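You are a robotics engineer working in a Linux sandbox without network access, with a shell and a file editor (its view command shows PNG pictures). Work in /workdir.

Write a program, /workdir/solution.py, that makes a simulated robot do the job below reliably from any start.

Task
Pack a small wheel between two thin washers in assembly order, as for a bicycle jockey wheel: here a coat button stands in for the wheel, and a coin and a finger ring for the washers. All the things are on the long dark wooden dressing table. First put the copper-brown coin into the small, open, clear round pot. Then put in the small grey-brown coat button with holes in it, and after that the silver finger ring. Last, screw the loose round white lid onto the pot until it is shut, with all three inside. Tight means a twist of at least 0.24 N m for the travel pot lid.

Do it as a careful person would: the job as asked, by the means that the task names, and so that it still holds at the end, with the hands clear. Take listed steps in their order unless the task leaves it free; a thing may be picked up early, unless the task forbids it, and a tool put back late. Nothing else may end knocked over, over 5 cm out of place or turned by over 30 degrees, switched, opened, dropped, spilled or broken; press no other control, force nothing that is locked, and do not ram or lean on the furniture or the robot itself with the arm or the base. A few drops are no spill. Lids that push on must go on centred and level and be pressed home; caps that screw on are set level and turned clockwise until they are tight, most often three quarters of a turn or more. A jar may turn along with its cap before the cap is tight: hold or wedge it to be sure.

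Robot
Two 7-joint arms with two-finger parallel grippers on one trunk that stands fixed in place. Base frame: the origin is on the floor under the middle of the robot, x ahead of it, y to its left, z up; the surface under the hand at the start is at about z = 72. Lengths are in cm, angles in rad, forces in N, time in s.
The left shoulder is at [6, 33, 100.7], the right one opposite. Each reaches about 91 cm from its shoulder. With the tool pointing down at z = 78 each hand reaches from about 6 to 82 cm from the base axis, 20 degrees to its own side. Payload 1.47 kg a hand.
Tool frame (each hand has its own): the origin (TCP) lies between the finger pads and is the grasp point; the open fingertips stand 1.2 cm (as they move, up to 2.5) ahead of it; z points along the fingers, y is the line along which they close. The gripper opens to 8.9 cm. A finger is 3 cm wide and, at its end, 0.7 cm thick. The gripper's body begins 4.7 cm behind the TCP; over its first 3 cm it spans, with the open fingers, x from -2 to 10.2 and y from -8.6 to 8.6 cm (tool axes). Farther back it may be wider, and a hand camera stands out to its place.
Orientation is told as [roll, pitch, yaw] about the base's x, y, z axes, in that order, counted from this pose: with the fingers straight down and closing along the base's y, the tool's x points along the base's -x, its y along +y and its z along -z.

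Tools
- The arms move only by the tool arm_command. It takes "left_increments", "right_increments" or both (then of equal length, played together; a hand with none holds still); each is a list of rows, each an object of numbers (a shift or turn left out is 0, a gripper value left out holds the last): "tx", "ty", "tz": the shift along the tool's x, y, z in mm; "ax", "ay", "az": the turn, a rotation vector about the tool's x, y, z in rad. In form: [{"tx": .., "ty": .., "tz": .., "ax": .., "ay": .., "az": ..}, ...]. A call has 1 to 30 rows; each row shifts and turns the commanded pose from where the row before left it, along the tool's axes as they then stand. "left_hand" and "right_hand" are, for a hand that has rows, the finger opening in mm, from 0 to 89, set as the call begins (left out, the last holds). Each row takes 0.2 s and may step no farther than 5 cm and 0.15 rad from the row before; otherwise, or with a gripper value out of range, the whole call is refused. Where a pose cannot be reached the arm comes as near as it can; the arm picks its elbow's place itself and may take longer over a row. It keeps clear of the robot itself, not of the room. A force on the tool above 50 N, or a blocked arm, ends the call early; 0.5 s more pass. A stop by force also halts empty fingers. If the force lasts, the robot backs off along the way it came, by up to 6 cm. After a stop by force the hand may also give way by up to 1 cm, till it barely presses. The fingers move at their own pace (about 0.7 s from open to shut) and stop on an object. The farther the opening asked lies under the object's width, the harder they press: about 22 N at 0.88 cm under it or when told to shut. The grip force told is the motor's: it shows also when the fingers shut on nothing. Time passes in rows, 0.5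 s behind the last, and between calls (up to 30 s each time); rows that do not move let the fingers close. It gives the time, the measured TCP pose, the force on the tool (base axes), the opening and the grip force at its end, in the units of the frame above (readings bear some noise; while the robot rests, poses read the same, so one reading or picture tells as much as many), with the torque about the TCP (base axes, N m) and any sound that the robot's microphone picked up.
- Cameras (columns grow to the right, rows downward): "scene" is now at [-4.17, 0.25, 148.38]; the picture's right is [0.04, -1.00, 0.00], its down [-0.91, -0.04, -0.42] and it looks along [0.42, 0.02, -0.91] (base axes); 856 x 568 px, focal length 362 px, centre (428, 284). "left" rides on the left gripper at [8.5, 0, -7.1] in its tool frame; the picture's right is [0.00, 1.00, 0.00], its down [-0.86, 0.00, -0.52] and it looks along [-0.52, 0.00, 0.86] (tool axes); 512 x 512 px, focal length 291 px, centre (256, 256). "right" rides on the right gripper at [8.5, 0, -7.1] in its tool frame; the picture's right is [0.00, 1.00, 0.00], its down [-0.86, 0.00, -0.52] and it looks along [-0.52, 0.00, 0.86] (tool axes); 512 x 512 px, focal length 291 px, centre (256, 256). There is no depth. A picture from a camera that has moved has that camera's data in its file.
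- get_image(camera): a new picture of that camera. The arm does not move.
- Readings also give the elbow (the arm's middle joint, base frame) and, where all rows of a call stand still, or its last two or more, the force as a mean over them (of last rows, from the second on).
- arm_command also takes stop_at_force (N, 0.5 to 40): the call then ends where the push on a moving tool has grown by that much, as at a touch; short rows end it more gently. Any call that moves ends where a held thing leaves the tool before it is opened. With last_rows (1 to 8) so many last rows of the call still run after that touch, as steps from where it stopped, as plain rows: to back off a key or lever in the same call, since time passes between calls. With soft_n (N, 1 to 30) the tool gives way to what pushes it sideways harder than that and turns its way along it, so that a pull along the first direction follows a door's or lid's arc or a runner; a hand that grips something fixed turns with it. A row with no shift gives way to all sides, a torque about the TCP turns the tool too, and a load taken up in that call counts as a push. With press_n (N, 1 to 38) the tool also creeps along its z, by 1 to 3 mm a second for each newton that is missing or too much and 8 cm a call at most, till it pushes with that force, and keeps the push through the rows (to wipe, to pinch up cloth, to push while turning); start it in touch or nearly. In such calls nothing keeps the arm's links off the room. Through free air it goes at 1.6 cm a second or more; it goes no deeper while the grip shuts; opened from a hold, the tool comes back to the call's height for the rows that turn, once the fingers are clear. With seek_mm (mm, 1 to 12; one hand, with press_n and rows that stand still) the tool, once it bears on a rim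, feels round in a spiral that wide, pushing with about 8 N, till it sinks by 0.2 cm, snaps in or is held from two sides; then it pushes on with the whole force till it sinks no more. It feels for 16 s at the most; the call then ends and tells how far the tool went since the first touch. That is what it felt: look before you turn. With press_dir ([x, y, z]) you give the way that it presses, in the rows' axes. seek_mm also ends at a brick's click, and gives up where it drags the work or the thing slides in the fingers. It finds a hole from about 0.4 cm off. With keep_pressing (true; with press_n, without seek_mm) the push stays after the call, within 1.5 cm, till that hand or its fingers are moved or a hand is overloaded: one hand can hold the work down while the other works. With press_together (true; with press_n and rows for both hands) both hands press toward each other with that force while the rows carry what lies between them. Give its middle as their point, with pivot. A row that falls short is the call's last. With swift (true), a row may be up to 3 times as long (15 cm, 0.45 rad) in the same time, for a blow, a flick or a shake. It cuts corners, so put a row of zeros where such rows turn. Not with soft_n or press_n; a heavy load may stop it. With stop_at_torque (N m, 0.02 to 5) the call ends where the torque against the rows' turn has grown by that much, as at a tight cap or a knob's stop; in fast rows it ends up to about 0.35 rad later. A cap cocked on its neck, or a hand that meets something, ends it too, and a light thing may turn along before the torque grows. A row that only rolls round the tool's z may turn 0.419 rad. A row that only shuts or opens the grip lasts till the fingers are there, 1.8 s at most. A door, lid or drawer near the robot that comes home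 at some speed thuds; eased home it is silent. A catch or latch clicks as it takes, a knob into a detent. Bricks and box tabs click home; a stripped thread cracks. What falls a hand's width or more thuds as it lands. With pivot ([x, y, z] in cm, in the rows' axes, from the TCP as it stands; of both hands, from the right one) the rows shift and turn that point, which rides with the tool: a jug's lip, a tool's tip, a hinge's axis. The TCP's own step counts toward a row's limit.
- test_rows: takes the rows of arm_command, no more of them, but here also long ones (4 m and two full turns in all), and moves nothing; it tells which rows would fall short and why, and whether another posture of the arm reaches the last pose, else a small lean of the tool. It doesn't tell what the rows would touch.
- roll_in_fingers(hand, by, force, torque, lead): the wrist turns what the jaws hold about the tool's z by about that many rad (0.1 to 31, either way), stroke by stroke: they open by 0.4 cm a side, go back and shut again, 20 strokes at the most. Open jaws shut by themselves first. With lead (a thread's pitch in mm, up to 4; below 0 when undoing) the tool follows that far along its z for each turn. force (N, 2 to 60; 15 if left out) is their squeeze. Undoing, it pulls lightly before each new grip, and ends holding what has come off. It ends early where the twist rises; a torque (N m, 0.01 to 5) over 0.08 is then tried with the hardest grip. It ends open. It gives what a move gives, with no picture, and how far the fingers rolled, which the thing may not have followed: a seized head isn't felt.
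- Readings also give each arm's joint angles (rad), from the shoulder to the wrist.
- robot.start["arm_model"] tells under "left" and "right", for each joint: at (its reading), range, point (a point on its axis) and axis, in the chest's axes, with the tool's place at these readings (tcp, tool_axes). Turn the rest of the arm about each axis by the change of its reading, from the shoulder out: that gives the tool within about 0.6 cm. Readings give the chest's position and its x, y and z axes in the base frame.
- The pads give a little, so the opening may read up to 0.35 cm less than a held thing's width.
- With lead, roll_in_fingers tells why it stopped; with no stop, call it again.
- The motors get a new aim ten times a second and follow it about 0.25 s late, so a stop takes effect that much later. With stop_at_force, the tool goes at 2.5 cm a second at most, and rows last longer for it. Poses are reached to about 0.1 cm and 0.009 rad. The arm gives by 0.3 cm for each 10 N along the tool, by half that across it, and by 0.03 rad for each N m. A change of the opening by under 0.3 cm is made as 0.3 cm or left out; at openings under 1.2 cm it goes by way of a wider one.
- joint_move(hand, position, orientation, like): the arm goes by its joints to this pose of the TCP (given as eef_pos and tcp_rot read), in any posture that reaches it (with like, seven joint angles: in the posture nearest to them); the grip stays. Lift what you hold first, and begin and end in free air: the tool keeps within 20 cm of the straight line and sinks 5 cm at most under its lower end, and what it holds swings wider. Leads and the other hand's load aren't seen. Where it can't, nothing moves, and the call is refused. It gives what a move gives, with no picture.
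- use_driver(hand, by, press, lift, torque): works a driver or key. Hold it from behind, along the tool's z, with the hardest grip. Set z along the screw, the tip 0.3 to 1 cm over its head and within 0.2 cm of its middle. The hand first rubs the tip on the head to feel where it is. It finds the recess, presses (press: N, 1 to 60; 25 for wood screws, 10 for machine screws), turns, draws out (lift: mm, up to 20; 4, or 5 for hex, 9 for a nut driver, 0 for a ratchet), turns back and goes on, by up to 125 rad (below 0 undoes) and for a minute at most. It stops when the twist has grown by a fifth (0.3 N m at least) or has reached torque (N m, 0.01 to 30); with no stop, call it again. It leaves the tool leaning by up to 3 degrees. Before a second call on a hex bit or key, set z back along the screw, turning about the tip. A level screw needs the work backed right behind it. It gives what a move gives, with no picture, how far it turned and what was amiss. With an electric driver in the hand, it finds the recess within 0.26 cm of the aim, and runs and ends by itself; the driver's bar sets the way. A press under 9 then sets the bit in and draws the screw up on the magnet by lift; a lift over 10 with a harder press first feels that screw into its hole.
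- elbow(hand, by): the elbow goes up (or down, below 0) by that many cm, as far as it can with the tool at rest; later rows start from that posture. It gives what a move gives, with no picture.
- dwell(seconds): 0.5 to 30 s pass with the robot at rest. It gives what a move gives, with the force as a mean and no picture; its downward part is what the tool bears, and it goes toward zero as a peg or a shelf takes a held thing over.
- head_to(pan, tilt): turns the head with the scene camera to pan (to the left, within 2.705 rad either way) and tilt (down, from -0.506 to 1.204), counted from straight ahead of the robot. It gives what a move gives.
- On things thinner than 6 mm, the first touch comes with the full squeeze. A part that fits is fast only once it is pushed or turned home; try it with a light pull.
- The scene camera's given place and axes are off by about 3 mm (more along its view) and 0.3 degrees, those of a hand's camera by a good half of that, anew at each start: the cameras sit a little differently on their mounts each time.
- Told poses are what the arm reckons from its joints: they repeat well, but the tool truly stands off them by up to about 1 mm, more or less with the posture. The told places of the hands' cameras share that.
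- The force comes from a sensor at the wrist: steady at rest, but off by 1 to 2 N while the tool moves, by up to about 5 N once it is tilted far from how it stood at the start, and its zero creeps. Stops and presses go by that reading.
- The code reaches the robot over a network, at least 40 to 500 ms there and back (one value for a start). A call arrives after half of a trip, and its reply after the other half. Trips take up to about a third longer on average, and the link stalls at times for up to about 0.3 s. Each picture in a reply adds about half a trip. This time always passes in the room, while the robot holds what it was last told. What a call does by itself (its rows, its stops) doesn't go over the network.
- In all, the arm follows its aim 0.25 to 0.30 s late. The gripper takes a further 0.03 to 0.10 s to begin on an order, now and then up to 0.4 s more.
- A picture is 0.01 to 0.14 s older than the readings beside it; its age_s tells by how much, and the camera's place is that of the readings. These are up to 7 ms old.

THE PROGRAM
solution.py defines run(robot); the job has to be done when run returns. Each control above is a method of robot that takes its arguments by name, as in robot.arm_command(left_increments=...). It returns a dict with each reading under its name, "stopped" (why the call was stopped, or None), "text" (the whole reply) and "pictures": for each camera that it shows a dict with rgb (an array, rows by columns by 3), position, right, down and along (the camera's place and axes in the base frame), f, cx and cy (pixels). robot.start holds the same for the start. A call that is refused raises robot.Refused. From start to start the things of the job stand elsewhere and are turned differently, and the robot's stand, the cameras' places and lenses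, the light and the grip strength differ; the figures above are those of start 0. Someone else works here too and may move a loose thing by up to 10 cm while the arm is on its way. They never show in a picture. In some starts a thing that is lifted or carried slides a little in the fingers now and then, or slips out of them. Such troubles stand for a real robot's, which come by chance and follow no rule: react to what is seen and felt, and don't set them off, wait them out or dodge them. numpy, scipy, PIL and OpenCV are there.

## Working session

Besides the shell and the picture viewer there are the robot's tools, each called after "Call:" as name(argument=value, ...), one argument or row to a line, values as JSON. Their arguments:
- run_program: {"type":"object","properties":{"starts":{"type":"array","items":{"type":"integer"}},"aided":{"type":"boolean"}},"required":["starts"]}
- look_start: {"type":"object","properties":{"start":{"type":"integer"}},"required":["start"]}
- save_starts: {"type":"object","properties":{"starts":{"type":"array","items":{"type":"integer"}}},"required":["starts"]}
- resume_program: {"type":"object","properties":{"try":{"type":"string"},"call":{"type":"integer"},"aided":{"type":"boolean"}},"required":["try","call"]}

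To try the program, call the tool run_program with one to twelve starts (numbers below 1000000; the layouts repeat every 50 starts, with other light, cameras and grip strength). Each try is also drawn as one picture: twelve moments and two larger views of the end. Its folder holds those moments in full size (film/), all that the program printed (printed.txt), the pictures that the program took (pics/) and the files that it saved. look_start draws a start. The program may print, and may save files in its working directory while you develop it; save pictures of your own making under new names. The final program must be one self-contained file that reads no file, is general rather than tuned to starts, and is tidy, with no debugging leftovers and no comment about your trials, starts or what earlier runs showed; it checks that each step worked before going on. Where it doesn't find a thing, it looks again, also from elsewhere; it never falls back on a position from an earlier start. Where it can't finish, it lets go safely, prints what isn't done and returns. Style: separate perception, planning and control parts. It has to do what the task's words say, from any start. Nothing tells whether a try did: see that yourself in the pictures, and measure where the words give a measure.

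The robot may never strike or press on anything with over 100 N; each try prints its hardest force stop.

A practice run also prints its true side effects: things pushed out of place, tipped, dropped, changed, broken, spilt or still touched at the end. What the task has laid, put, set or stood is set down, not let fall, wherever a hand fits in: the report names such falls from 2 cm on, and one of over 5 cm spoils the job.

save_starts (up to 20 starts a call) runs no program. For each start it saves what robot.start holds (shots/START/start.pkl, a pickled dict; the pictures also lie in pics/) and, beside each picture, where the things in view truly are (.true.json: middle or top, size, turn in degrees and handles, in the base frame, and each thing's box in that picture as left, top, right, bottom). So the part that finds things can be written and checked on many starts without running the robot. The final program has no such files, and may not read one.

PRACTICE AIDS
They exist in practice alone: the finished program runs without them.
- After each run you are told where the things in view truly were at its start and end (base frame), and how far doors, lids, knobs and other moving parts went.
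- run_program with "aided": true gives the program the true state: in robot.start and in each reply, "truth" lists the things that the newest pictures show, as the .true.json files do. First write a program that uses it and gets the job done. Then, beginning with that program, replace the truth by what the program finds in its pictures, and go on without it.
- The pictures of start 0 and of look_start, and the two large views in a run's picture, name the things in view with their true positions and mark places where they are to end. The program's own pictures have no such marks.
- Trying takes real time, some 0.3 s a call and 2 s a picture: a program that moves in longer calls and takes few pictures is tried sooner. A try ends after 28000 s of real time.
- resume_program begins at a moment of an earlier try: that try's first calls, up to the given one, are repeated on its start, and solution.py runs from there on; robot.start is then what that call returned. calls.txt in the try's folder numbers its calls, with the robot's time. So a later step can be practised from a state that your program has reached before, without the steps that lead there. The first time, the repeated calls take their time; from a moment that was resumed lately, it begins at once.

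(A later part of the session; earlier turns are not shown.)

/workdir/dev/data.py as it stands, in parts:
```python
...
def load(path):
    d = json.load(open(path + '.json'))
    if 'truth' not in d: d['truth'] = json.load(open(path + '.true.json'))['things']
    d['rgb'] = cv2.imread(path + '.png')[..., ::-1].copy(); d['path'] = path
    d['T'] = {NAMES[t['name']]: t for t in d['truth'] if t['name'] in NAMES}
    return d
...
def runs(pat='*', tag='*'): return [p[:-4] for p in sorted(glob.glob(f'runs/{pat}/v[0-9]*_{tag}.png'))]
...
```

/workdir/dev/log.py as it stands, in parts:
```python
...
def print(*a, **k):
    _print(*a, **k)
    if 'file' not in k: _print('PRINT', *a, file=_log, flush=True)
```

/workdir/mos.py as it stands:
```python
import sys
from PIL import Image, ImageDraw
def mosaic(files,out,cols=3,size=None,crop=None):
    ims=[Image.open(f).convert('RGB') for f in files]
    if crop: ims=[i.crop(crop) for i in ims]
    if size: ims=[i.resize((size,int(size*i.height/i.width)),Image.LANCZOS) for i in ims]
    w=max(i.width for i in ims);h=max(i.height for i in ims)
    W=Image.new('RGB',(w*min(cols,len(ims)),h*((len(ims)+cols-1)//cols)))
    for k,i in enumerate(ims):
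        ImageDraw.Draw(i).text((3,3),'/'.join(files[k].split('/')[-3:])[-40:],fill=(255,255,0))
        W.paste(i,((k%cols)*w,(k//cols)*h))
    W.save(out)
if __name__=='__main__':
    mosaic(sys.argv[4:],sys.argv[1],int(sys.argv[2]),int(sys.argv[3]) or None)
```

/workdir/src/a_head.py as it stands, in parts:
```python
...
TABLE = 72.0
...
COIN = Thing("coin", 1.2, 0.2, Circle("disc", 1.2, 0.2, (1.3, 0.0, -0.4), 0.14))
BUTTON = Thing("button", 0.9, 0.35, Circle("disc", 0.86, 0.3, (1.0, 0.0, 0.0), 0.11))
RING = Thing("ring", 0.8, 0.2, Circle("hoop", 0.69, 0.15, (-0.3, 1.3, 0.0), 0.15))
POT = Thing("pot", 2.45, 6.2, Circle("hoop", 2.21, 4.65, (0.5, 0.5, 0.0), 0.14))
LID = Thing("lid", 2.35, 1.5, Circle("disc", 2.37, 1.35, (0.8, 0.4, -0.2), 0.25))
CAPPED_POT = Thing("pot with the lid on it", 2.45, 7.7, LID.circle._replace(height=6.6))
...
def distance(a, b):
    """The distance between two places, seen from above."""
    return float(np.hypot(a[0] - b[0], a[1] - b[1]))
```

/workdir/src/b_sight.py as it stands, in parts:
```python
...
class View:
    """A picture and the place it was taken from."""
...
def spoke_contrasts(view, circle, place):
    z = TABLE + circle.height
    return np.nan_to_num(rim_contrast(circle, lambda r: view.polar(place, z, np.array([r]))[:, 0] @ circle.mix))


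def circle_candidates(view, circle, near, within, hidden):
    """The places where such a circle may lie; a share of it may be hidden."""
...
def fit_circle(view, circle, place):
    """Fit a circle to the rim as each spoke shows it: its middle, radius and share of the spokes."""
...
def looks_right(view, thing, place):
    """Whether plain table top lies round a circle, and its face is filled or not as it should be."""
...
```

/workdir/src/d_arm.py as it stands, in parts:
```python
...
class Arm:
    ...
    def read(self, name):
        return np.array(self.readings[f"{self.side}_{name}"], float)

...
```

```bash
cd /workdir && cat src/e_job.py
```

```text
# ======================================================================================
# Control: the job
# ======================================================================================

ATTEMPTS = 16
HOVER = 7.0  # the last look at a thing is taken this far above the grip
STROKE = 0.6  # a wider stroke would bring the turning fingers against the holding ones

Delivery = namedtuple("Delivery", "side floor released")


class Job:
    def __init__(self, robot):
        readings = dict(robot.start)
        self.arms = {side: Arm(robot, side, readings) for side in SIDE}
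        self.viewpoints = cycle(VIEWPOINTS)
        self.loose = [POT, LID, *CONTENTS]  # what has not gone into the pot
        self.places = {}  # where these are known to stand on the table
        self.first_places = {}
        self.rests = {}  # for a hand that carries a thing, the pose at which it can set it down
        self.tried_pinches = []
        self.delivery = None  # the thing under way: by which hand, the pot's floor before, whether let go over it
        self.holder = None  # the arm that has hold of the pot
        self.home = None  # where the pot stood before it was first held
        self.capped = False
        self.turned = 0.0

    def run(self):
        steps = [(f"put the {thing.name} into the pot", partial(self.pack, thing)) for thing in CONTENTS]
        steps.append(("screw the lid on tight", self.close_pot))
        self.attempt("look over the table", self.take_stock)
        while steps and self.attempt(*steps[0]):
            del steps[0]
        last_steps = [("leave the pot in its place", self.return_pot), ("take the hands clear", self.park)]
        steps += [step for step in last_steps if not self.attempt(*step)]
        print("Not done: " + "; ".join(name for name, _ in steps) if steps else "The job is done.")

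    def attempt(self, name, step):
        """Try a step until it works, letting go of everything after each setback."""
        dead_ends = 0
        for _ in range(ATTEMPTS):
            try:
                step()
                return True
            except Setback as setback:
                print(f"Setback in the step '{name}': {setback}")
                self.withdraw()
                dead_ends += isinstance(setback, DeadEnd)
                if dead_ends == 3:
                    break
        return False

    # ---------------------------------------------------------------- keeping the hands out of the way

    def call_on(self, side):
        self.arms[OTHER[side]].park()
        return self.arms[side]

    def park(self):
        for arm in self.arms.values():
            arm.park()

    def withdraw(self):
        """Set down whatever is held and take the hands away, the one at the pot last."""
        for arm in sorted(self.arms.values(), key=lambda arm: arm is self.holder):
            for step in (partial(self.set_down, arm), arm.park):
                try:
                    step()
                except Setback as setback:
                    print(f"Setback in letting go: {setback}")
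        self.holder = None

    def set_down(self, arm):
        rest = self.rests.pop(arm.side, None)
        if arm.holding and rest is not None:
            if distance(arm.position, rest.position) > 0.5:
                height = rest.position[2] + POT.height + 1.0
                arm.move(arm.aim.at_height(height), rest.at_height(height), step=3.0)
            if not arm.follow(rest.raised(0.8), step=0.5, stop_at_force=5):
                arm.touch(rest.raised(-0.8), 2)
        elif arm.holding and arm is self.holder:
            arm.touch(arm.aim.raised(-1.0), 2)
        if arm.holding:
            arm.grip(HOLD_OPENING if arm is self.holder else arm.gap + 1.0)

    # ---------------------------------------------------------------- looking

    def sight(self, view, thing):
        """Where a view shows a thing: where it was, moved from there or, if its place is unknown, anywhere."""
        if thing in self.places:
            regions = [(self.places[thing], 2.0, 0.35), (self.places[thing], 11.0, 0.2)]
        else:
            regions = [(view.origin, 0.8 * (view.origin[2] - TABLE), 0.2)]
        looks = (POT, CAPPED_POT) if thing is POT and LID not in self.places else (thing,)
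        for region, look in product(regions, looks):
            place = find(view, look, *region, outside=None if thing is POT else self.places.get(POT))
            if place is not None and min(distance(place, shoulder) for shoulder in SHOULDERS.values()) < 80:
                if thing is POT:
                    self.capped = look is CAPPED_POT
                return place
        return None

    def observe(self, arm):
        """Take a picture and note the things in it; returns it, and how far each of them has moved."""
        view, moves = arm.look(), {}
        for thing in self.loose:
            place = self.sight(view, thing)
            if place is not None:
                moves[thing] = distance(place, self.places.get(thing, place))
                self.places[thing] = place
                self.first_places.setdefault(thing, place)
        return view, moves

    def survey(self, enough):
        """Look from one viewpoint after another until enough is known; returns whether it is."""
        for _ in VIEWPOINTS:
            if enough():
                return True
            side, x, y = next(self.viewpoints)
            arm = self.call_on(side)
            arm.travel(viewing_pose(side, (x, y)))
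            arm.grip(5.0)
            self.observe(arm)
        return enough()

    def take_stock(self):
        self.park()
        self.survey(lambda: len(self.places) == len(self.loose))

    def require(self, *things):
        for thing in things:
            if not self.survey(lambda: thing in self.places):
                raise DeadEnd(f"the {thing.name} is nowhere to be seen")

    def line_up(self, arm, thing, pose_at, gap, slack=1.5):
        """Bring a hand over a thing, looking from high up and from near by.

        pose_at gives the wanted pose for a place of the thing. Returns that pose and the last view.
        """
        arm.travel(pose_at(self.places[thing]))
        arm.grip(gap)
        for near in (False, True):
            if near:
                arm.move(pose_at(self.places[thing]).raised(HOVER))
            view, moves = self.observe(arm)
            if thing not in moves:
                del self.places[thing]
                raise Setback(f"the {thing.name} is not seen where it was")
            for seen, move in moves.items():
                if move > (slack if seen is thing else 1.5):
                    raise Setback(f"the {seen.name} is {move:.1f} cm from where it was")
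        return pose_at(self.places[thing]), view

    def look_down(self, thing, side):
        """A view of a thing from straight above, by this hand if it reaches."""
        for hand in (side, OTHER[side]):
            yaw = overhead_yaw(hand, self.places[thing])
            if yaw is not None:
                return self.line_up(self.call_on(hand), thing, partial(corner_over, z=TABLE + 2.5, yaw=yaw), 5.0)[1]
        raise DeadEnd(f"the {thing.name} is out of reach")

    def inspect_pot(self, side):
        view = self.look_down(POT, side)
        return pot_floor(view, self.places[POT])

    # ---------------------------------------------------------------- filling the pot

    def pack(self, thing):
        if self.delivery is None or not self.has_arrived(thing):
            self.deliver(thing)
            if not self.has_arrived(thing):
                raise Setback(f"the {thing.name} has missed the pot")
        self.loose.remove(thing)
        self.delivery, self.tried_pinches = None, []
        print(f"The {thing.name} is in the pot.")

    def has_arrived(self, thing):
        """Whether the thing under way is in the pot, and not back on the table."""
        self.require(POT)
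        side, floor, released = self.delivery
        shows = changed_area(floor, self.inspect_pot(side)) > 0.7
        if not (released and shows):
            self.survey(lambda: thing in self.places)
        if thing in self.places:
            self.delivery = None
            return False
        if not (released or shows):
            raise DeadEnd(f"the {thing.name} is neither in the pot nor on the table")
        return True

    def deliver(self, thing):
        self.require(POT, thing)
        side, yaw, room = plan_pinch(thing, self.places, self.tried_pinches)
        if room < MARGIN and distance(self.places[thing], self.places[POT]) < 7:
            self.make_room(thing, 8)
            side, yaw, room = plan_pinch(thing, self.places, self.tried_pinches)
        floor = self.inspect_pot(side)
        arm = self.call_on(side)
        grasp, _ = self.line_up(arm, thing, partial(pinch_pose, thing, yaw=yaw), 5.0)
        self.tried_pinches.append((side, yaw))
        way = next((way for way in carrying_ways(side, thing, grasp, self.places) if arm.can_follow(grasp, *way)), None)
        if way is None:
            raise Setback(f"the {side} arm has no way from the {thing.name} to the pot")

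        self.pinch(arm, thing, grasp)
        del self.places[thing]
        self.delivery = Delivery(side, floor, released=False)
        start, foot, arrival = way
        arm.move(start, foot, step=2.0)
        self.rests[side] = foot.at_height(grasp.position[2])
        self.drop_in(arm, thing, arrival)
        self.delivery = self.delivery._replace(released=True)

    def pinch(self, arm, thing, grasp):
        arm.grip(pinch_opening(thing))
        arm.move(grasp.raised(0.5), step=0.5, stop_at_force=5)
        unloaded = arm.read("contact_force")[2]
        arm.touch(grasp.raised(-0.5), 2)
        for _ in range(4):
            arm.move(arm.aim.raised(-0.12))
            if arm.read("contact_force")[2] > unloaded + 1.2:
                break
        if abs(arm.position[2] - grasp.position[2]) > 0.15:
            raise Setback(f"the fingers did not get down to the table beside the {thing.name}")
        arm.grip(0.0)
        if not arm.holding:
            arm.grip(pinch_opening(thing))
            raise Setback(f"the fingers have missed the {thing.name}")
        self.rests[arm.side] = grasp

    def drop_in(self, arm, thing, arrival):
        """Lift a thing from beside the pot over its mouth and let go, making sure of the pot before each."""
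        pot = self.sight(arm.look(), POT)
        if pot is None:
            arm.move(arrival, step=3.0)
            pot = self.sight(arm.look(), POT)
        if pot is None or distance(pot, self.places[POT]) > 1.0:
            del self.places[POT]
            raise Setback("the pot is not seen where it was")
        drop = drop_pose(thing, pot, arrival.yaw)
        arm.move(arrival, drop.raised(0.5), step=3.0)
        arm.move(drop, step=0.5, stop_at_force=4)
        if not shows_pot_rim(arm.look(), pot):
            del self.places[POT]
            raise Setback("the pot is no longer under the fingers")
        if not arm.holding:
            raise Setback(f"the {thing.name} has slipped from the fingers")
        del self.rests[arm.side]
        arm.grip(pinch_opening(thing))

    # ---------------------------------------------------------------- holding the pot

    def spots(self):
        return free_spots([*self.first_places.values(), self.places[POT] if self.home is None else self.home])

    def grip_round(self, arm, thing):
        arm.grip(0.0)
        if abs(arm.gap - 2 * thing.radius) > 0.35:
            raise Setback(f"the fingers do not have the {thing.name} between them")

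    def hold_pot(self, suits):
        """Take hold of the pot and bring it to the nearest place that suits; returns the hand's direction."""
        pot = self.places[POT]
        obstacles = {thing: place for thing, place in self.places.items() if thing is not POT}
        plan = plan_hold(pot, self.spots(), obstacles, suits)
        if plan is None:
            raise DeadEnd("there is no place at which to hold the pot")
        side, direction, goal = plan
        self.look_down(POT, side)
        if self.home is None:
            self.home = self.places[POT]

        arm, hold = self.call_on(side), hold_pose(side, self.places[POT], direction)
        arm.travel(hold)
        arm.grip(HOLD_OPENING)
        arm.move(hold.raised(8.0))
        arm.move(hold, step=0.5, stop_at_force=5)
        self.holder = arm
        self.grip_round(arm, POT)
        if goal is not pot:
            self.carry_pot(goal)
        return direction

    def carry_pot(self, goal):
        arm = self.holder
        end = arm.aim.shifted(point(goal - self.places.pop(POT), 0.0))
        arm.move(arm.aim.raised(0.6), end.raised(0.6), step=1.5)
        arm.touch(end.raised(-0.3), 2)
        arm.grip(5.6)  # lets the pot stand up straight, should it have slid in the fingers
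        arm.move(end)
        self.grip_round(arm, POT)
        self.places[POT] = goal

    def make_room(self, thing, room):
        self.hold_pot(lambda holder, direction, goal: distance(goal, self.places[thing]) > room)
        self.withdraw()

    def return_pot(self):
        if self.home is None:
            return
        if self.holder is None:
            self.require(POT)
            if distance(self.places[POT], self.home) > 2.5:
                self.hold_pot(lambda holder, direction, goal: distance(goal, self.home) < 1.0)
        else:
            turner = self.arms[OTHER[self.holder.side]]
            self.set_down(turner)
            turner.park()
            if distance(self.places[POT], self.home) > 0.7:
                self.carry_pot(self.home)
        self.withdraw()
        self.look_down(POT, "left")
        if distance(self.places[POT], self.home) > 2.5:
            raise Setback("the pot is not back in its place")

    # ---------------------------------------------------------------- the lid

    def close_pot(self):
        self.require(POT)
        if not self.survey(lambda: LID in self.places or self.capped) or LID not in self.first_places:
            raise DeadEnd("the lid is nowhere to be seen")
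        if not self.capped:
            self.ready_lid()
        lid = self.first_places[LID] if self.capped else self.places[LID]
        direction = self.hold_pot(partial(suits_lid_work, lid))
        arm = self.arms[OTHER[self.holder.side]]
        on_pot = partial(lid_pose, arm.side, lower_edge=LID_SEATED, direction=direction)
        on_table = partial(lid_pose, arm.side, lower_edge=TABLE, direction=direction)
        if self.capped:
            held = self.places[POT]
            self.take_lid_off(arm, self.line_up(arm, POT, on_pot, 6.2)[0], on_table(lid))
            self.places.update({POT: held, LID: lid})

        seat, _ = self.line_up(arm, POT, on_pot, 6.2, slack=0.6)
        grasp, _ = self.line_up(arm, LID, on_table, 6.2)
        arm.move(grasp, step=0.5, stop_at_force=5)
        self.grip_round(arm, LID)
        del self.places[LID]
        self.rests[arm.side] = grasp
        self.seat_lid(arm, seat, direction)
        self.run_lid_down(arm, seat)
        twist = self.tighten_lid(arm, seat)
        print(f"The lid is on: it went round by {np.degrees(self.turned):.0f} degrees and took {twist:.2f} N m.")

    def ready_lid(self):
        """See to it that the lid lies open side down, at a place from which it can be put on."""
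        view = self.look_down(LID, "right")
        if is_upturned(view, self.places[LID]):
            turn_at = partial(plan_lid_turn, self.places[POT], self.spots())
            self.shift_lid(turn_at)
            self.turn_lid_over(*turn_at(self.places[LID]))
            self.require(LID)
            view = self.look_down(LID, "right")
            if is_upturned(view, self.places[LID]):
                raise Setback("the lid still lies upside down")
        self.shift_lid(partial(lid_is_handy, self.places[POT], self.spots()))

    def shift_lid(self, suits):
        """Bring the lid to a spot that suits, with a slanted hand, which reaches farther than an upright one."""
        if suits(self.places[LID]):
            return
        plan = plan_lid_shift(self.places[LID], self.places[POT], self.spots(), suits)
        if plan is None:
            self.make_room(LID, distance(self.places[LID], self.places[POT]) + 4)
            raise Setback("the pot stood in the way of the lid")
        side, yaw, spot = plan
        arm, end = self.call_on(side), pinch_pose(LID, spot, yaw)
        grasp, _ = self.line_up(arm, LID, partial(pinch_pose, LID, yaw=yaw), 5.0)
        self.pinch(arm, LID, grasp)
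        del self.places[LID]
        arm.move(grasp.raised(0.8), end.raised(0.8), step=2.0)
        self.rests[side] = end
        self.set_down(arm)
        self.places[LID] = spot

    def turn_lid_over(self, side, yaw):
        """Stand the lid on its edge, take it anew and lay it on its other face."""
        arm, gap = self.call_on(side), pinch_opening(LID)
        self.line_up(arm, LID, partial(pinch_pose, LID, yaw=yaw), gap)
        swing_at = partial(quarter_turn, self.places[LID], yaw=yaw)
        lying, standing, lifted = swing_at(LID.height / 2), swing_at(LID.radius), swing_at(LID.radius + 0.7)
        if not arm.can_follow(lying[0], *lifted, *standing[::-1]):
            raise Setback(f"the {side} arm cannot swing round the lid")
        arm.move(lying[0].raised(HOVER))
        arm.move(lying[0], step=0.5, stop_at_force=5)
        del self.places[LID]
        for way_back in (standing[::-1], [lifted[-1]]):
            self.grip_round(arm, LID)
            arm.move(*lifted)
            arm.touch(lying[-1], 2)
            arm.grip(gap)
            arm.move(*way_back)

    def seat_lid(self, arm, seat, direction):
        """Carry the lid low to the pot, lift it over the rim and set it on the start of the thread."""
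        start, over = arm.aim.raised(0.8), seat.raised(1.8)
        beside = over.shifted(6.0 * heading(direction))
        arm.move(start, beside.at_height(start.position[2]), step=2.0)
        arm.move(beside, over, step=3.0)
        if not (arm.touch(seat.raised(-0.6), 3) and arm.holding):
            raise Setback("the lid has not come down on the pot")
        if arm.position[2] > seat.position[2] + 0.35:
            arm.command([{}, {}], press_n=10, seek_mm=4)
            arm.settle()
        if arm.position[2] > seat.position[2] + 0.35 or not arm.holding:
            raise Setback("the lid does not go down over the pot's neck")
        del self.rests[arm.side]
        self.capped, self.turned = True, 0.0
        arm.grip(5.7)
        arm.align(seat.raised(0.7))

    def regrip_lid(self, arm, pose):
        if arm.holding:
            arm.grip(5.4)
        arm.align(pose)
        self.grip_round(arm, LID)

    def run_lid_down(self, arm, seat):
        """Turn the lid clockwise, stroke by stroke and with a light push, until it meets resistance."""
        start, end = seat.turned(STROKE / 2).raised(-0.1), seat.turned(-STROKE / 2).raised(-0.23)
        while self.turned < 4 * np.pi:
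            self.regrip_lid(arm, start)
            stopped = arm.follow(start.raised(-0.1), end, turn=0.06, stop_at_torque=0.15)
            self.turned += start.yaw - arm.aim.yaw
            if stopped and self.turned < np.pi:
                raise Setback("the lid jams before it is down")
            if stopped:
                return
        raise Setback("the lid's thread does not catch")

    def tighten_lid(self, arm, seat):
        """Turn on in small steps until the wrist feels the twist well over the tight one; returns that twist."""
        start, end = seat.turned(STROKE / 2).raised(-0.15), seat.turned(-STROKE / 2).raised(-0.25)
        peak = 0.0
        for _ in range(4):
            self.regrip_lid(arm, start)
            force, moment = arm.read("contact_force"), arm.read("moment")
            for pose in between(start.raised(-0.1), end, 1.0, 0.04):
                arm.move(pose)
                if distance(arm.read("contact_force"), force) > 7:
                    break  # a push from the side would falsify the twist
                peak = max(peak, arm.read("moment")[2] - moment[2])
                if peak > 1.6 * TIGHT:
                    return peak
        if peak < 1.15 * TIGHT:
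            raise Setback(f"the lid takes a twist of only {peak:.2f} N m")
        return peak

    def take_lid_off(self, arm, seat, rest):
        """Undo a lid that did not go on well, or that has fallen onto the pot, and lay it on the table."""
        arm.move(seat.raised(0.3), step=0.5, stop_at_force=5)
        while self.turned > 0:
            self.regrip_lid(arm, seat.turned(-STROKE / 2))
            arm.move(seat.turned(STROKE / 2), turn=0.06)
            self.turned -= 0.8 * STROKE
        self.regrip_lid(arm, seat.raised(0.3))
        self.rests[arm.side] = rest
        self.capped = False
        self.set_down(arm)


def run(robot):
    Job(robot).run()
```

```bash
cd /workdir && cat src/c_plan.py src/d_arm.py; cat dev/replay.py dev/data.py dev/smoke.py
```

```text
# ======================================================================================
# Planning
# ======================================================================================

TRAVEL_HEIGHT = 92.0  # of the TCP; over everything on the table
STRAIGHT_DOWN = 0.55  # the pitch at which a hand's camera looks straight down
PINCH_PITCH = 0.8  # so that a corner of each finger gets down beside a flat thing
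HOLD_PITCH = -0.8  # the holding hand leans away from the pot's neck, camera down
RING_WALL = 0.985  # a grip this far beside the ring's middle has one finger in its hole
LID_GRIP = 2.83  # from the lid's lower edge up to the TCP
HOLD_OPENING = 7.0
MARGIN = 0.3  # the least room between a hand and what it passes

VIEWPOINTS = (("right", 52, -13), ("left", 52, 15), ("right", 42, -3), ("left", 64, 22), ("right", 62, -5),
              ("left", 43, 22), ("right", 44, -22), ("left", 60, 5), ("right", 57, -27), ("left", 54, 35))


def bearing(side, place):
    dx, dy = place[:2] - SHOULDERS[side]
    return np.arctan2(dy, dx)


def outward_yaw(side, place):
    """The yaw at which a pitched tool points away from its shoulder."""
    return bearing(side, place) + SIDE[side] * np.pi


def posture(side, pose):
    """Joint angles near those of a relaxed arm at this pose, with room to move all round."""
    shoulder = -SIDE[side] * bearing(side, pose.position)
    if pose.pitch < 0:
        return [shoulder, 0.55, 0.0, 2.1, 1.6, 0.6, 0.7]
    swing = SIDE[side] * (pose.yaw - outward_yaw(side, pose.position))
    return [shoulder, 0.5, 0.0, 2.2, 0.0, 1 - 2 * pose.pitch, swing]


def stretch(side, pose):
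    """The distance from the shoulder to the wrist."""
    wrist = pose.position - 24.7 * pose.axes[:, 2]
    return np.linalg.norm(wrist - point(SHOULDERS[side], SHOULDER_HEIGHT))


def in_reach(side, *poses):
    return all(22 < stretch(side, pose) < 68 for pose in poses)


def between(start, end, step, turn):
    """The poses after start, up to end, in even steps of at most that length and turn."""
    count = max(np.linalg.norm(end.position - start.position) / step,
                np.hypot(end.yaw - start.yaw, end.pitch - start.pitch) / turn)
    count = max(1, int(np.ceil(count - 1e-6)))
    return [Pose(*(a + (b - a) * k / count for a, b in zip(start, end))) for k in range(1, count + 1)]


@cache
def hand_points(gap):
    """Points all over the hand at an opening, in the tool frame."""
    inner = gap / 2
    boxes = (((-1.5, inner, 0.6), (1.5, inner + 0.7, 2.5)),  # fingertip
             ((-1.5, inner, -2.0), (1.5, inner + 1.25, 0.6)),  # finger
             ((-2.0, inner, -4.7), (2.0, inner + 2.8, -2.0)),  # linkage
             ((-2.0, 0.0, -8.0), (2.0, inner + 4.2, -4.7)),  # palm
             ((-4.5, 0.0, -14.0), (4.5, 5.5, -8.0)),  # body
             ((4.0, 0.0, -11.0), (10.2, 2.8, -7.2)))  # camera
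    points = []
    for low, high in boxes:
        spans = [np.linspace(a, b, 2 + int((b - a) / 1.6)) for a, b in zip(low, high)]
        points.append(np.stack(np.meshgrid(*spans), -1).reshape(-1, 3))
    return np.vstack([np.vstack(points) * (1, side, 1) for side in (-1, 1)])


def clearance(poses, gap, obstacles):
    """The least distance from the hand, at these poses, to things that stand at given places."""
    points = np.vstack([pose.position + hand_points(gap) @ pose.axes.T for pose in poses])
    least = np.inf
    for thing, place in obstacles.items():
        beside = np.hypot(*(points[:, :2] - place).T) - thing.radius
        above = points[:, 2] - TABLE - thing.height
        least = min(least, np.maximum(beside, above).min())
    return least


def viewing_pose(side, place):
    return Pose(point(place, TRAVEL_HEIGHT), outward_yaw(side, np.asarray(place)), STRAIGHT_DOWN)


def parking_pose(side):
    return viewing_pose(side, (46.0, SIDE[side] * 40.0))


def corner_over(place, z, yaw, gap=2.0):
    """The pose that has the fingers' lower corners, and so the camera, over a place."""
    return Pose.placing(np.array([-1.5, 0.0, fingertips(gap)]), point(place, z), yaw, PINCH_PITCH)


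def overhead_yaw(side, place):
    """A yaw at which this hand can look down at a place, or None."""
    for swing in (0.0, 0.5, 1.0):
        yaw = outward_yaw(side, place) + SIDE[side] * swing
        if in_reach(side, corner_over(place, POT_RIM, yaw), corner_over(place, TRAVEL_HEIGHT - 3, yaw)):
            return yaw
    return None


def pinch_opening(thing):
    return 1.3 if thing is RING else 2 * thing.radius + 0.8


def pinch_pose(thing, place, yaw):
    """The ring is pinched by its wall, everything else across."""
    pose = corner_over(place, TABLE, yaw, pinch_opening(thing))
    return pose.shifted(RING_WALL * pose.axes[:, 1]) if thing is RING else pose


def drop_pose(thing, pot, yaw):
    """The fingers do not fit into the pot, so they let go just over its mouth."""
    pose = corner_over(pot, POT_RIM + 0.3, yaw)
    return pose.shifted(0.7 * pose.axes[:, 1]) if thing is RING else pose


def hold_pose(side, pot, direction):
    """The grip low on the pot by a hand that points in this direction."""
    upper_corner = point(pot, TABLE + 0.3 + 3 * np.sin(-HOLD_PITCH)) + 0.5 * heading(direction)
    return Pose.placing(np.array([-1.5, 0.0, 2.3]), upper_corner, direction + SIDE[side] * 2 * np.pi, HOLD_PITCH)


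def lid_pose(side, place, lower_edge, direction):
    """The grip on the lid from above, with the camera toward this direction, away from the holding hand."""
    return Pose(point(place, lower_edge + LID_GRIP), direction + SIDE[side] * np.pi, 0.0)


def plan_pinch(thing, places, failed):
    """The hand and yaw with which to take a thing to the pot, and the room that they leave."""
    place, pot = places[thing], places[POT]
    obstacles = {other: at for other, at in places.items() if other is not thing}
    options = []
    for side in SIDE:
        if overhead_yaw(side, pot) is None:
            continue
        for swing in np.linspace(-1.6, 1.6, 17):
            grasp = pinch_pose(thing, place, outward_yaw(side, place) + swing)
            if not in_reach(side, grasp, grasp.at_height(TRAVEL_HEIGHT)):
                continue
            room = clearance([grasp], pinch_opening(thing), obstacles)
            far = max(distance(place, SHOULDERS[side]), distance(pot, SHOULDERS[side]))
            repeats = sum(hand == side and abs(yaw - grasp.yaw) < 0.3 for hand, yaw in failed)
            cost = far / 10 + 2 * swing ** 2 + 3 * max(0, 1.5 - room) + 50 * max(0, MARGIN - room) + repeats
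            options.append((cost, side, grasp.yaw, room))
    if not options:
        raise DeadEnd(f"no hand reaches both the {thing.name} and the pot")
    return min(options)[1:]


def carrying_ways(side, thing, grasp, places):
    """Ways from a grasp to just short of the pot's mouth, the best first.

    They keep low until they are beside the pot, and away from the table's front edge, so that a
    thing which slips does not fall far.
    """
    pot, gap = places[POT], pinch_opening(thing)
    obstacles = {other: at for other, at in places.items() if other is not thing}
    front = min(at[0] for at in places.values())
    options = []
    for swing in np.linspace(-1.4, 1.4, 15):
        drop = drop_pose(thing, pot, outward_yaw(side, pot) + swing)
        arrival = drop.raised(0.5).shifted(5.7 * heading(drop.yaw))
        for lift in (0.8, 2.2, arrival.position[2] - grasp.position[2]):
            start = grasp.raised(lift)
            foot = arrival.at_height(start.position[2])
            track = between(start, foot, 1.5, 0.15) + [foot.raised(-lift)]
            if in_reach(side, foot, arrival, drop) and clearance(track, gap, obstacles) > MARGIN:
                outward = max(0, front - foot.position[0])
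                cost = distance(start.position, foot.position) + 3 * swing ** 2 + 2 * lift + 1.5 * outward
                options.append((cost, (start, foot, arrival)))
                break
    return [way for _, way in sorted(options, key=lambda option: option[0])]


def free_spots(known):
    """Places between those where things were seen to lie: these are on the open table top."""
    return [a + (b - a) * share for a, b in combinations(known, 2) for share in np.linspace(0, 1, 13)]


def track_is_free(thing, start, end, obstacles):
    """Whether a thing can go straight from one place to another without coming up against others."""
    track = np.linspace(start, end, 12)
    return all(np.hypot(*(track - at).T).min() > min(thing.radius + other.radius + 0.6, distance(start, at) - 0.1)
               for other, at in obstacles.items())


def plan_hold(pot, spots, obstacles, suits):
    """The hand that is to hold the pot, the direction it points in and the nearest place that suits, or None."""
    for goal in sorted([pot, *spots], key=partial(distance, pot)):
        if not track_is_free(POT, pot, goal, obstacles):
            continue
        for swing, side in product((0.8, 1.1, 0.55), SIDE):
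            direction = bearing(side, (pot + goal) / 2) - SIDE[side] * swing
            start, end = hold_pose(side, pot, direction), hold_pose(side, goal, direction)
            if suits(side, direction, goal) and overhead_yaw(side, pot) is not None and in_reach(side, start, end) \
                    and clearance([start] + between(start, end, 2.0, 1.0), HOLD_OPENING, obstacles) > MARGIN:
                return side, direction, goal
    return None


def suits_lid_work(lid, holder, direction, goal):
    """Whether the other hand gets at the lid, and at the pot held at the goal, from in front of the holder."""
    turner = OTHER[holder]
    grips = [lid_pose(turner, place, TABLE, direction) for place in (lid, goal)]
    return (lid - goal) @ heading(direction)[:2] > 6.5 and in_reach(turner, *grips)


def lid_is_handy(pot, spots, lid):
    return plan_hold(pot, spots, {LID: lid}, partial(suits_lid_work, lid)) is not None


def quarter_turn(lid, height, yaw):
    """The poses that swing the fingers through a right angle about the lid's middle, at a height."""
    return [Pose.placing(np.array([-1.0, 0.0, 2.0]), point(lid, TABLE + height), yaw, pitch)
            for pitch in np.linspace(1.05, 1.05 - np.pi / 2, 13)]


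def plan_lid_turn(pot, spots, lid):
    """The hand and yaw with which to turn the lid over, its camera coming down over open table, or None."""
    for swing, side in product((0.0, 0.3, -0.3, 0.6, -0.6, 0.9, -0.9), SIDE):
        yaw = outward_yaw(side, lid) + swing
        camera = lid + 14.0 * heading(yaw + np.pi)[:2]
        if np.linalg.norm(spots - camera, axis=1).min() < 4.5:
            poses = quarter_turn(lid, LID.height / 2, yaw)[::3]
            if in_reach(side, *poses) and clearance(poses, pinch_opening(LID), {POT: pot}) > 1.5:
                return side, yaw
    return None


def plan_lid_shift(lid, pot, spots, suits):
    """The hand and yaw with which to shift the lid, and the nearest spot that suits, or None."""
    for spot in sorted(spots, key=partial(distance, lid)):
        if not (track_is_free(LID, lid, spot, {POT: pot}) and suits(spot)):
            continue
        for swing, side in product((0.0, 0.5, -0.5, 1.0, -1.0, 1.4, -1.4), SIDE):
            yaw = outward_yaw(side, lid) + swing
            start, end = pinch_pose(LID, lid, yaw), pinch_pose(LID, spot, yaw)
            track = [start] + between(start, end, 1.5, 1.0)
            if in_reach(side, *track) and clearance(track, pinch_opening(LID), {POT: pot}) > MARGIN:
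                return side, yaw, spot
    return None


# ======================================================================================
# Control: one arm
# ======================================================================================

class Arm:
    """An arm with its hand and camera. It keeps track of the commanded pose, from which rows count."""

    def __init__(self, robot, side, readings):
        self.robot, self.side, self.readings = robot, side, readings
        self.corrections = []
        self.parked = False
        self.aim = Pose(np.zeros(3), 0.0, 0.0)
        self.settle()

    def call(self, control, **arguments):
        try:
            reply = getattr(self.robot, control)(**arguments)
        except self.robot.Refused as refusal:
            raise Setback(f"the {self.side} arm refused: {refusal}") from None
        self.readings.update(reply)
        return reply

    def read(self, name):
        return np.array(self.readings[f"{self.side}_{name}"], float)

    @property
    def position(self):
        return self.read("eef_pos")

    @property
    def axes(self):
        return Rotation.from_euler("xyz", self.read("tcp_rot")).as_matrix() @ DOWNWARD

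    @property
    def gap(self):
        return float(self.read("finger_gap"))

    @property
    def holding(self):
        return self.gap > 0.12 and self.read("grasp_force") > 5

    def settle(self):
        """Take the measured pose for the commanded one, as the robot does after a stop."""
        axes = self.axes
        yaw = np.arctan2(-axes[0, 1], axes[1, 1])
        yaw += 2 * np.pi * np.round((self.aim.yaw - yaw) / (2 * np.pi))
        self.aim, self.aim_axes = Pose(self.position, yaw, np.arcsin(axes[2, 0])), axes

    def steps(self, way, step, turn):
        """The rows that lead along a way, each with the pose at its end."""
        last, axes, steps = self.aim, self.aim_axes, []
        for goal in way:
            for pose in between(last, goal, step, turn):
                shift = 10 * axes.T @ (pose.position - last.position)
                rotation = Rotation.from_matrix(axes.T @ pose.axes).as_rotvec()
                steps.append((dict(zip(("tx", "ty", "tz", "ax", "ay", "az"), map(float, (*shift, *rotation)))), pose))
                last, axes = pose, pose.axes
        return steps

    def command(self, rows, **options):
        self.parked = False
        return self.call("arm_command", **{f"{self.side}_increments": rows}, **options)["stopped"]

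    def can_follow(self, *way):
        rows = [row for row, _ in self.steps(way, 15.0, 0.5)]
        return "every row is in reach" in self.call("test_rows", **{f"{self.side}_increments": rows})["text"]

    def follow(self, *way, step=4.0, turn=0.14, **options):
        """Go along a way; returns why the arm was stopped, or None."""
        steps = self.steps(way, step, turn)
        while steps:
            batch, steps = steps[:30], steps[30:]
            stopped = self.command([row for row, _ in batch], **options)
            self.aim = batch[-1][1]
            self.aim_axes = self.aim.axes
            if not stopped and np.linalg.norm(self.position - self.aim.position) > 0.8:
                stopped = "it fell short"
            if stopped:
                self.settle()
                return stopped
        return None

    def move(self, *way, **options):
        stopped = self.follow(*way, **options)
        if stopped:
            raise Setback(f"the {self.side} arm did not arrive ({stopped.split(';')[0]})")

    def align(self, pose):
        """Go to a pose in free air, making up for any offset that an earlier contact has left."""
        self.move(pose, step=0.5)
        if np.linalg.norm(self.position - pose.position) > 0.14:
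            self.settle()
            self.move(pose, step=0.5)

    def touch(self, goal, force):
        """Creep toward a goal; returns whether the hand met something on the way."""
        return self.follow(goal, step=0.1, stop_at_force=force) is not None

    def grip(self, gap):
        if self.command([{}], **{f"{self.side}_hand": 10 * gap}):
            self.settle()

    def rise(self):
        if self.aim.position[2] < TRAVEL_HEIGHT - 3:
            self.move(self.aim.at_height(TRAVEL_HEIGHT - 2))

    def travel(self, pose):
        """Take the empty hand to high over a pose."""
        self.rise()
        pose = pose.at_height(TRAVEL_HEIGHT)
        self.parked = False
        reply = self.call("joint_move", hand=self.side, position=pose.position.tolist(),
                          orientation=Rotation.from_matrix(pose.axes @ DOWNWARD).as_euler("xyz").tolist(),
                          like=[float(angle) for angle in posture(self.side, pose)])
        self.aim, self.aim_axes = pose, pose.axes
        if reply["stopped"] or np.linalg.norm(self.position - pose.position) > 0.8:
            self.settle()
            raise Setback(f"the {self.side} arm was stopped on its way")

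    def park(self):
        if not self.parked:
            self.travel(parking_pose(self.side))
            self.parked = True

    def look(self):
        """A new view from the hand, corrected by where the pictures so far show the fingertips."""
        picture = self.call("get_image", camera=self.side)["pictures"][self.side]
        if not self.holding and 3.0 < self.gap < 6.5:
            correction = camera_correction(View(picture), self.position, self.axes, self.gap)
            if correction is not None:
                self.corrections.append(correction)
        return View(picture, self.axes @ np.median(self.corrections or [np.zeros(3)], axis=0))
# replay the pictures of an unaided try through find (whole-view search)
import sys,glob,json; sys.path.insert(0,'dev')
from data import *
exec(open('src/a_head.py').read()+open('src/b_sight.py').read())
def loadp(p):
    d=json.load(open(p[:-4]+'.json')); d['rgb']=cv2.imread(p)[...,::-1].copy(); return d
if __name__=='__main__':
    th=globals()[sys.argv[2]]; pot=np.array(eval(sys.argv[3]))
    for p in sorted(glob.glob(f'runs/{sys.argv[1]}/pics/*.png'))[:int(sys.argv[4])]:
        if 'scene' in p: continue
        v=View(loadp(p)); q=find(v,th,v.origin,.8*(v.origin[2]-TABLE),.2,pot)
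        print(os.path.basename(p),v.origin.round(1),None if q is None else q.round(1))
import json, glob, numpy as np, cv2, os
NAMES = {'coin': 'coin', 'coat button': 'button', 'finger ring': 'ring', 'travel pot': 'pot', 'travel pot lid': 'lid'}
def load(path):
    d = json.load(open(path + '.json'))
    if 'truth' not in d: d['truth'] = json.load(open(path + '.true.json'))['things']
    d['rgb'] = cv2.imread(path + '.png')[..., ::-1].copy(); d['path'] = path
    d['T'] = {NAMES[t['name']]: t for t in d['truth'] if t['name'] in NAMES}
    return d
def starts(): return [p[:-4] for s in sorted(os.listdir('shots'), key=int) for p in sorted(glob.glob(f'shots/{s}/pics/000_*.png')) if 'scene' not in p]
def runs(pat='*', tag='*'): return [p[:-4] for p in sorted(glob.glob(f'runs/{pat}/v[0-9]*_{tag}.png'))]
def top(d, xy, z, half, n):
    g = np.linspace(-half, half, n); X, Y = np.meshgrid(g, g)
    P = np.stack([xy[0] - Y, xy[1] - X, np.full_like(X, z)], -1) - d['position']; w = P @ np.array(d['along'])
    u = d['cx'] - .5 + d['f'] * (P @ np.array(d['right'])) / w; v = d['cy'] - .5 + d['f'] * (P @ np.array(d['down'])) / w
    return cv2.remap(d['rgb'], u.astype('f4'), v.astype('f4'), cv2.INTER_CUBIC)
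def sheet(name, ims, cols):
    ims = list(ims) + [np.zeros_like(ims[0])] * (-len(ims) % cols)
    cv2.imwrite(name, np.vstack([np.hstack(ims[i:i + cols]) for i in range(0, len(ims), cols)])[..., ::-1])
# offline smoke test of the perception path through Job.sight, and a check for unknown / unused names
import sys, ast, builtins; sys.path.insert(0,'dev')
from data import *
src=''.join(open(f'src/{f}.py').read() for f in ('a_head','b_sight','c_plan','d_arm','e_job')); G={}; exec(src,G)
job=G['Job'].__new__(G['Job']); job.places={}; job.first_places={}; job.loose=[G['POT'],G['LID'],*G['CONTENTS']]
for p in runs('026_start54')[:9]:
    d=load(p); v=G['View'](d)
    class A: look=staticmethod(lambda: v)
    job.observe(A)
print({k.name:v.round(1).tolist() for k,v in job.places.items()}, G['shows_pot_rim'](v,job.places[G['POT']]))
t=ast.parse(src); loads={n.id for n in ast.walk(t) if isinstance(n,ast.Name) and isinstance(n.ctx,ast.Load)}
attrs={n.attr for n in ast.walk(t) if isinstance(n,ast.Attribute) and isinstance(n.ctx,ast.Load)}
stores={n.id for n in ast.walk(t) if isinstance(n,ast.Name) and isinstance(n.ctx,ast.Store)}|{n.arg for n in ast.walk(t) if isinstance(n,ast.arg)}|{n.name for n in ast.walk(t) if isinstance(n,(ast.FunctionDef,ast.ClassDef,ast.ExceptHandler)) and n.name}
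print('unknown',loads-stores-set(G)-set(dir(builtins))); print('unused',(stores|set(G))-loads-attrs); print('long',[i+1 for i,l in enumerate(src.split('\n')) if len(l)>120])
```

```bash
cd /workdir && ls runs/030_start84/ && cat runs/030_start84/printed.txt | head -30 && python3 dev/replay.py 030_start84 BUTTON '(59.1,26.5)' 26; ls runs | sed 's/_start.*//' | uniq -c | tail -14
```

```text
calls.txt
film
film.png
pics
printed.txt
solution.py
The coin is in the pot.
Setback in the step 'put the button into the pot': the button has missed the pot
Setback in the step 'put the button into the pot': the button is not seen where it was
Setback in the step 'put the button into the pot': the button is nowhere to be seen
Setback in the step 'put the button into the pot': the button is nowhere to be seen
Setback in the step 'put the button into the pot': the button is nowhere to be seen
Not done: put the button into the pot; put the ring into the pot; screw the lid on tight
000_left.png [ 32.   30.3 109.7] None
000_right.png [ 30.2  -5.4 112.7] None
006_right.png [ 55.2 -11.5 102.5] [51.7 -4.1]
011_left.png [ 55.2  13.7 102.4] [51.7 -4.1]
014_left.png [ 59.   26.4 103. ] [82.2 49.6]
017_left.png [59.1 26.4 95.3] None
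021_left.png [ 53.8  19.8 103. ] [51.8 -4.2]
023_left.png [53.8 19.9 92.8] None
033_left.png [54.5 22.9 86.6] None
037_left.png [59.  26.6 92.4] None
043_left.png [ 59.1  26.5 103. ] [82.2 49.6]
045_left.png [59.1 26.4 95.4] None
050_left.png [ 59.1  26.5 103. ] [82.1 49.6]
052_left.png [59.  26.4 95.3] None
057_left.png [ 51.9  -4.2 103.1] [51.6 -4.2]
059_left.png [51.8 -4.2 92.9] [51.6 -4.2]
069_left.png [54.7 23.1 86.5] None
072_left.png [59.  26.8 92.2] None
078_left.png [ 59.1  26.4 103. ] [82.2 49.6]
080_left.png [59.2 26.4 95.4] None
086_left.png [ 59.2  26.5 103. ] [82.2 49.6]
088_left.png [59.1 26.4 95.4] None
093_left.png [ 82.3  49.6 103. ] None
098_right.png [ 44.7  -0.7 102.5] None
103_left.png [ 67.4  21.3 102.4] None
      2 017
      8 018
      2 019
      1 020
      2 021
      6 022
      6 023
      6 024
      4 025
     10 026
     10 027
     10 028
      4 029
      6 030
```

```bash
cd /workdir && python3 mos.py /tmp/m.png 2 512 runs/030_start84/pics/078_left.png runs/030_start84/pics/093_left.png
```

```text
(no output)
```

View /tmp/m.png

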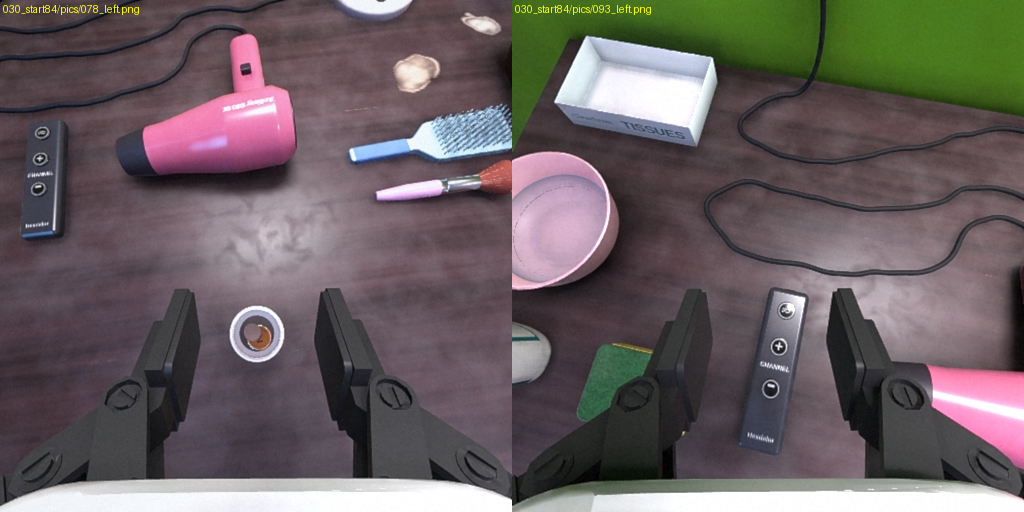

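```bash
cd /workdir && cat dev/log.py; ls runs/026_start54 | head -8; for r in 018 021 022 023 026 028; do echo $r $(ls runs/${r}_*/v[0-9]*.png 2>/dev/null | wc -l); done; nproc; ls runs
```

```text
import json, warnings
warnings.simplefilter('ignore')
_N = {'coin': 'coin', 'coat button': 'button', 'finger ring': 'ring', 'travel pot': 'pot', 'travel pot lid': 'lid'}
_T = {}; _n = [0]; _log = open('log.txt', 'w')
def _w(*a): print(*a, file=_log, flush=True)
_call = Arm.call
def _logged(self, control, **kw):
    rep = _call(self, control, **kw)
    for t in rep.get('truth') or []:
        if t['name'] in _N:
            k = _N[t['name']]
            if k in _T and distance(_T[k]['centre'], t['centre']) > 0.5: _w('   TRUTH', k, _T[k]['centre'], '->', t['centre'], 'tilt', t['tilt'])
            _T[k] = t
    rows = kw.get(self.side + '_increments') or []
    extra = {k: v for k, v in kw.items() if not k.endswith('increments') and k not in ('position', 'orientation', 'like', 'hand', 'camera')}
    f = sys._getframe(1); names = []
    while f:
        if isinstance(f.f_locals.get('self'), Job) and f.f_code.co_name not in ('run', 'attempt'): names.append(f.f_code.co_name)
        f = f.f_back
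    _w(f"{self.readings['time']:.0f} {'<'.join(names[:2])} {self.side[0]} {control[:9]} {len(rows) or ''} {extra or ''} {self.position.round(2).tolist()} g{self.gap} F{self.read('contact_force').tolist()} M{self.read('moment')[2]} {str(rep.get('stopped') or '')[:75]}", rep['text'][:150] if control == 'test_rows' else '')
    if control == 'get_image':
        p = rep['pictures'][self.side]; nm = f"v{_n[0]:02d}_{'-'.join(n for n in names if n != 'observe')[:26]}"; _n[0] += 1; _w('   PIC', nm)
        cv2.imwrite(nm + '.png', p['rgb'][..., ::-1])
        d = {k: np.array(v).tolist() for k, v in p.items() if k != 'rgb'}
        d.update(truth=[t for t in rep.get('truth') or [] if t['name'] in _N], tcp=self.position.tolist(), axes=self.axes.tolist(), gap=self.gap, side=self.side)
        json.dump(d, open(nm + '.json', 'w'))
    return rep
Arm.call = _logged
import sys
_sight = Job.sight
def _sight2(self, view, thing):
    p = _sight(self, view, thing)
    if p is not None: _w('     saw', thing.name, p.round(2).tolist(), (p - _T[thing.name]['centre'][:2]).round(2).tolist() if thing.name in _T else '', 'CAPPED' if self.capped and thing is POT else '')
    return p
Job.sight = _sight2
def _wrap(name, show):
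    f = globals()[name]
    def g(*a, **k):
        r = f(*a, **k); _w('   ', name.upper(), show(r)); return r
    globals()[name] = g
_wrap('changed_area', lambda r: round(r, 2)); _wrap('plan_pinch', lambda r: r); _wrap('plan_hold', lambda r: r); _wrap('camera_correction', lambda r: r)
_pinch = Job.pinch
def _pinch2(self, arm, thing, grasp):
    _w('    GRASP', grasp.position.round(2).tolist(), round(grasp.yaw - outward_yaw(arm.side, grasp.position), 2), arm.read('joint angles').tolist()); return _pinch(self, arm, thing, grasp)
Job.pinch = _pinch2
_print = print
def print(*a, **k):
    _print(*a, **k)
    if 'file' not in k: _print('PRINT', *a, file=_log, flush=True)
calls.txt
film
film.png
log.txt
pics
printed.txt
solution.py
v00_survey-take_stock.json
018 120
021 127
022 265
023 216
026 424
028 479
2
003_start0
004_start9
005_start9
006_start9
007_start9
008_start9
009_start18
010_start14
010_start3
011_start14
011_start3
012_start18
012_start9
013_start18
013_start9
014_start18
014_start9
015_start21
015_start9
016_start18
016_start3
017_start21
017_start35
018_start50
018_start51
018_start57
018_start58
018_start60
018_start67
018_start75
018_start79
019_start24
019_start9
020_start24
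021_start17
021_start9
022_start0
022_start10
022_start21
022_start25
022_start3
022_start35
023_start1
023_start16
023_start19
023_start28
023_start37
023_start8
024_start12
024_start18
024_start23
024_start24
024_start26
024_start9
025_start12
025_start23
025_start24
025_start9
026_start52
026_start54
026_start55
026_start56
026_start57
026_start61
026_start62
026_start63
026_start64
026_start65
027_start68
027_start70
027_start72
027_start73
027_start77
027_start79
027_start80
027_start81
027_start82
027_start83
028_start68
028_start70
028_start72
028_start73
028_start77
028_start79
028_start80
028_start81
028_start82
028_start83
029_start20
029_start24
029_start29
029_start30
030_start111
030_start131
030_start84
030_start86
030_start88
030_start89
```

```bash
cd /workdir && cat > dev/false_scan.py <<'EOF'
# every accepted candidate of a whole-view search that is not the true thing
import sys,glob,json,warnings; sys.path.insert(0,'dev'); warnings.simplefilter('ignore')
from data import *
from multiprocessing import Pool
exec(open('src/a_head.py').read()+open('src/b_sight.py').read())
cv2.setNumThreads(1)
def accepted(view,thing,near,within,hidden):
    circle=thing.circle; out=[]
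    for c in circle_candidates(view,circle,near,within,hidden):
        fit=fit_circle(view,circle,c)
        if fit is None: continue
        place,radius,share=fit
        contrast=np.quantile(spoke_contrasts(view,circle,place),hidden)
        if abs(radius-circle.radius)<0.08+0.04*circle.radius and share>0.97-hidden and contrast>circle.contrast and (thing is POT or looks_right(view,thing,place)):
            out.append((place,radius,share,contrast))
    return out
def one(p):
    d=load(p); v=View(d); res=[]
    for th in (POT,LID,COIN,BUTTON,RING,CAPPED_POT):
        for place,radius,share,contrast in accepted(v,th,v.origin,.8*(v.origin[2]-TABLE),.2):
            near={k:distance(place,t['centre']) for k,t in d['T'].items()}
            k=min(near,key=near.get) if near else None
            true=th.name in near and near[th.name]<1.0
            res.append(dict(p=p,th=th.name,true=bool(true),place=place.round(1).tolist(),r=round(radius,2),share=round(share,2),c=round(float(contrast),2),off=round(distance(place,v.origin)/(v.origin[2]-TABLE),2),near=(k,round(near[k],1)) if k else None,h=round(v.origin[2]-TABLE,1)))
    return res
if __name__=='__main__':
    ps=[p for r in sys.argv[1:] for p in runs(r+'_*')]
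    with Pool(2) as pool: res=[x for r in pool.imap(one,ps,8) for x in r]
    json.dump(res,open('/tmp/false_scan.json','w')); print(len(ps),len(res))
EOF
time timeout 570 python3 dev/false_scan.py 026
```

```text
424 886
real	0m35.370s
user	1m7.383s
sys	0m1.582s
```

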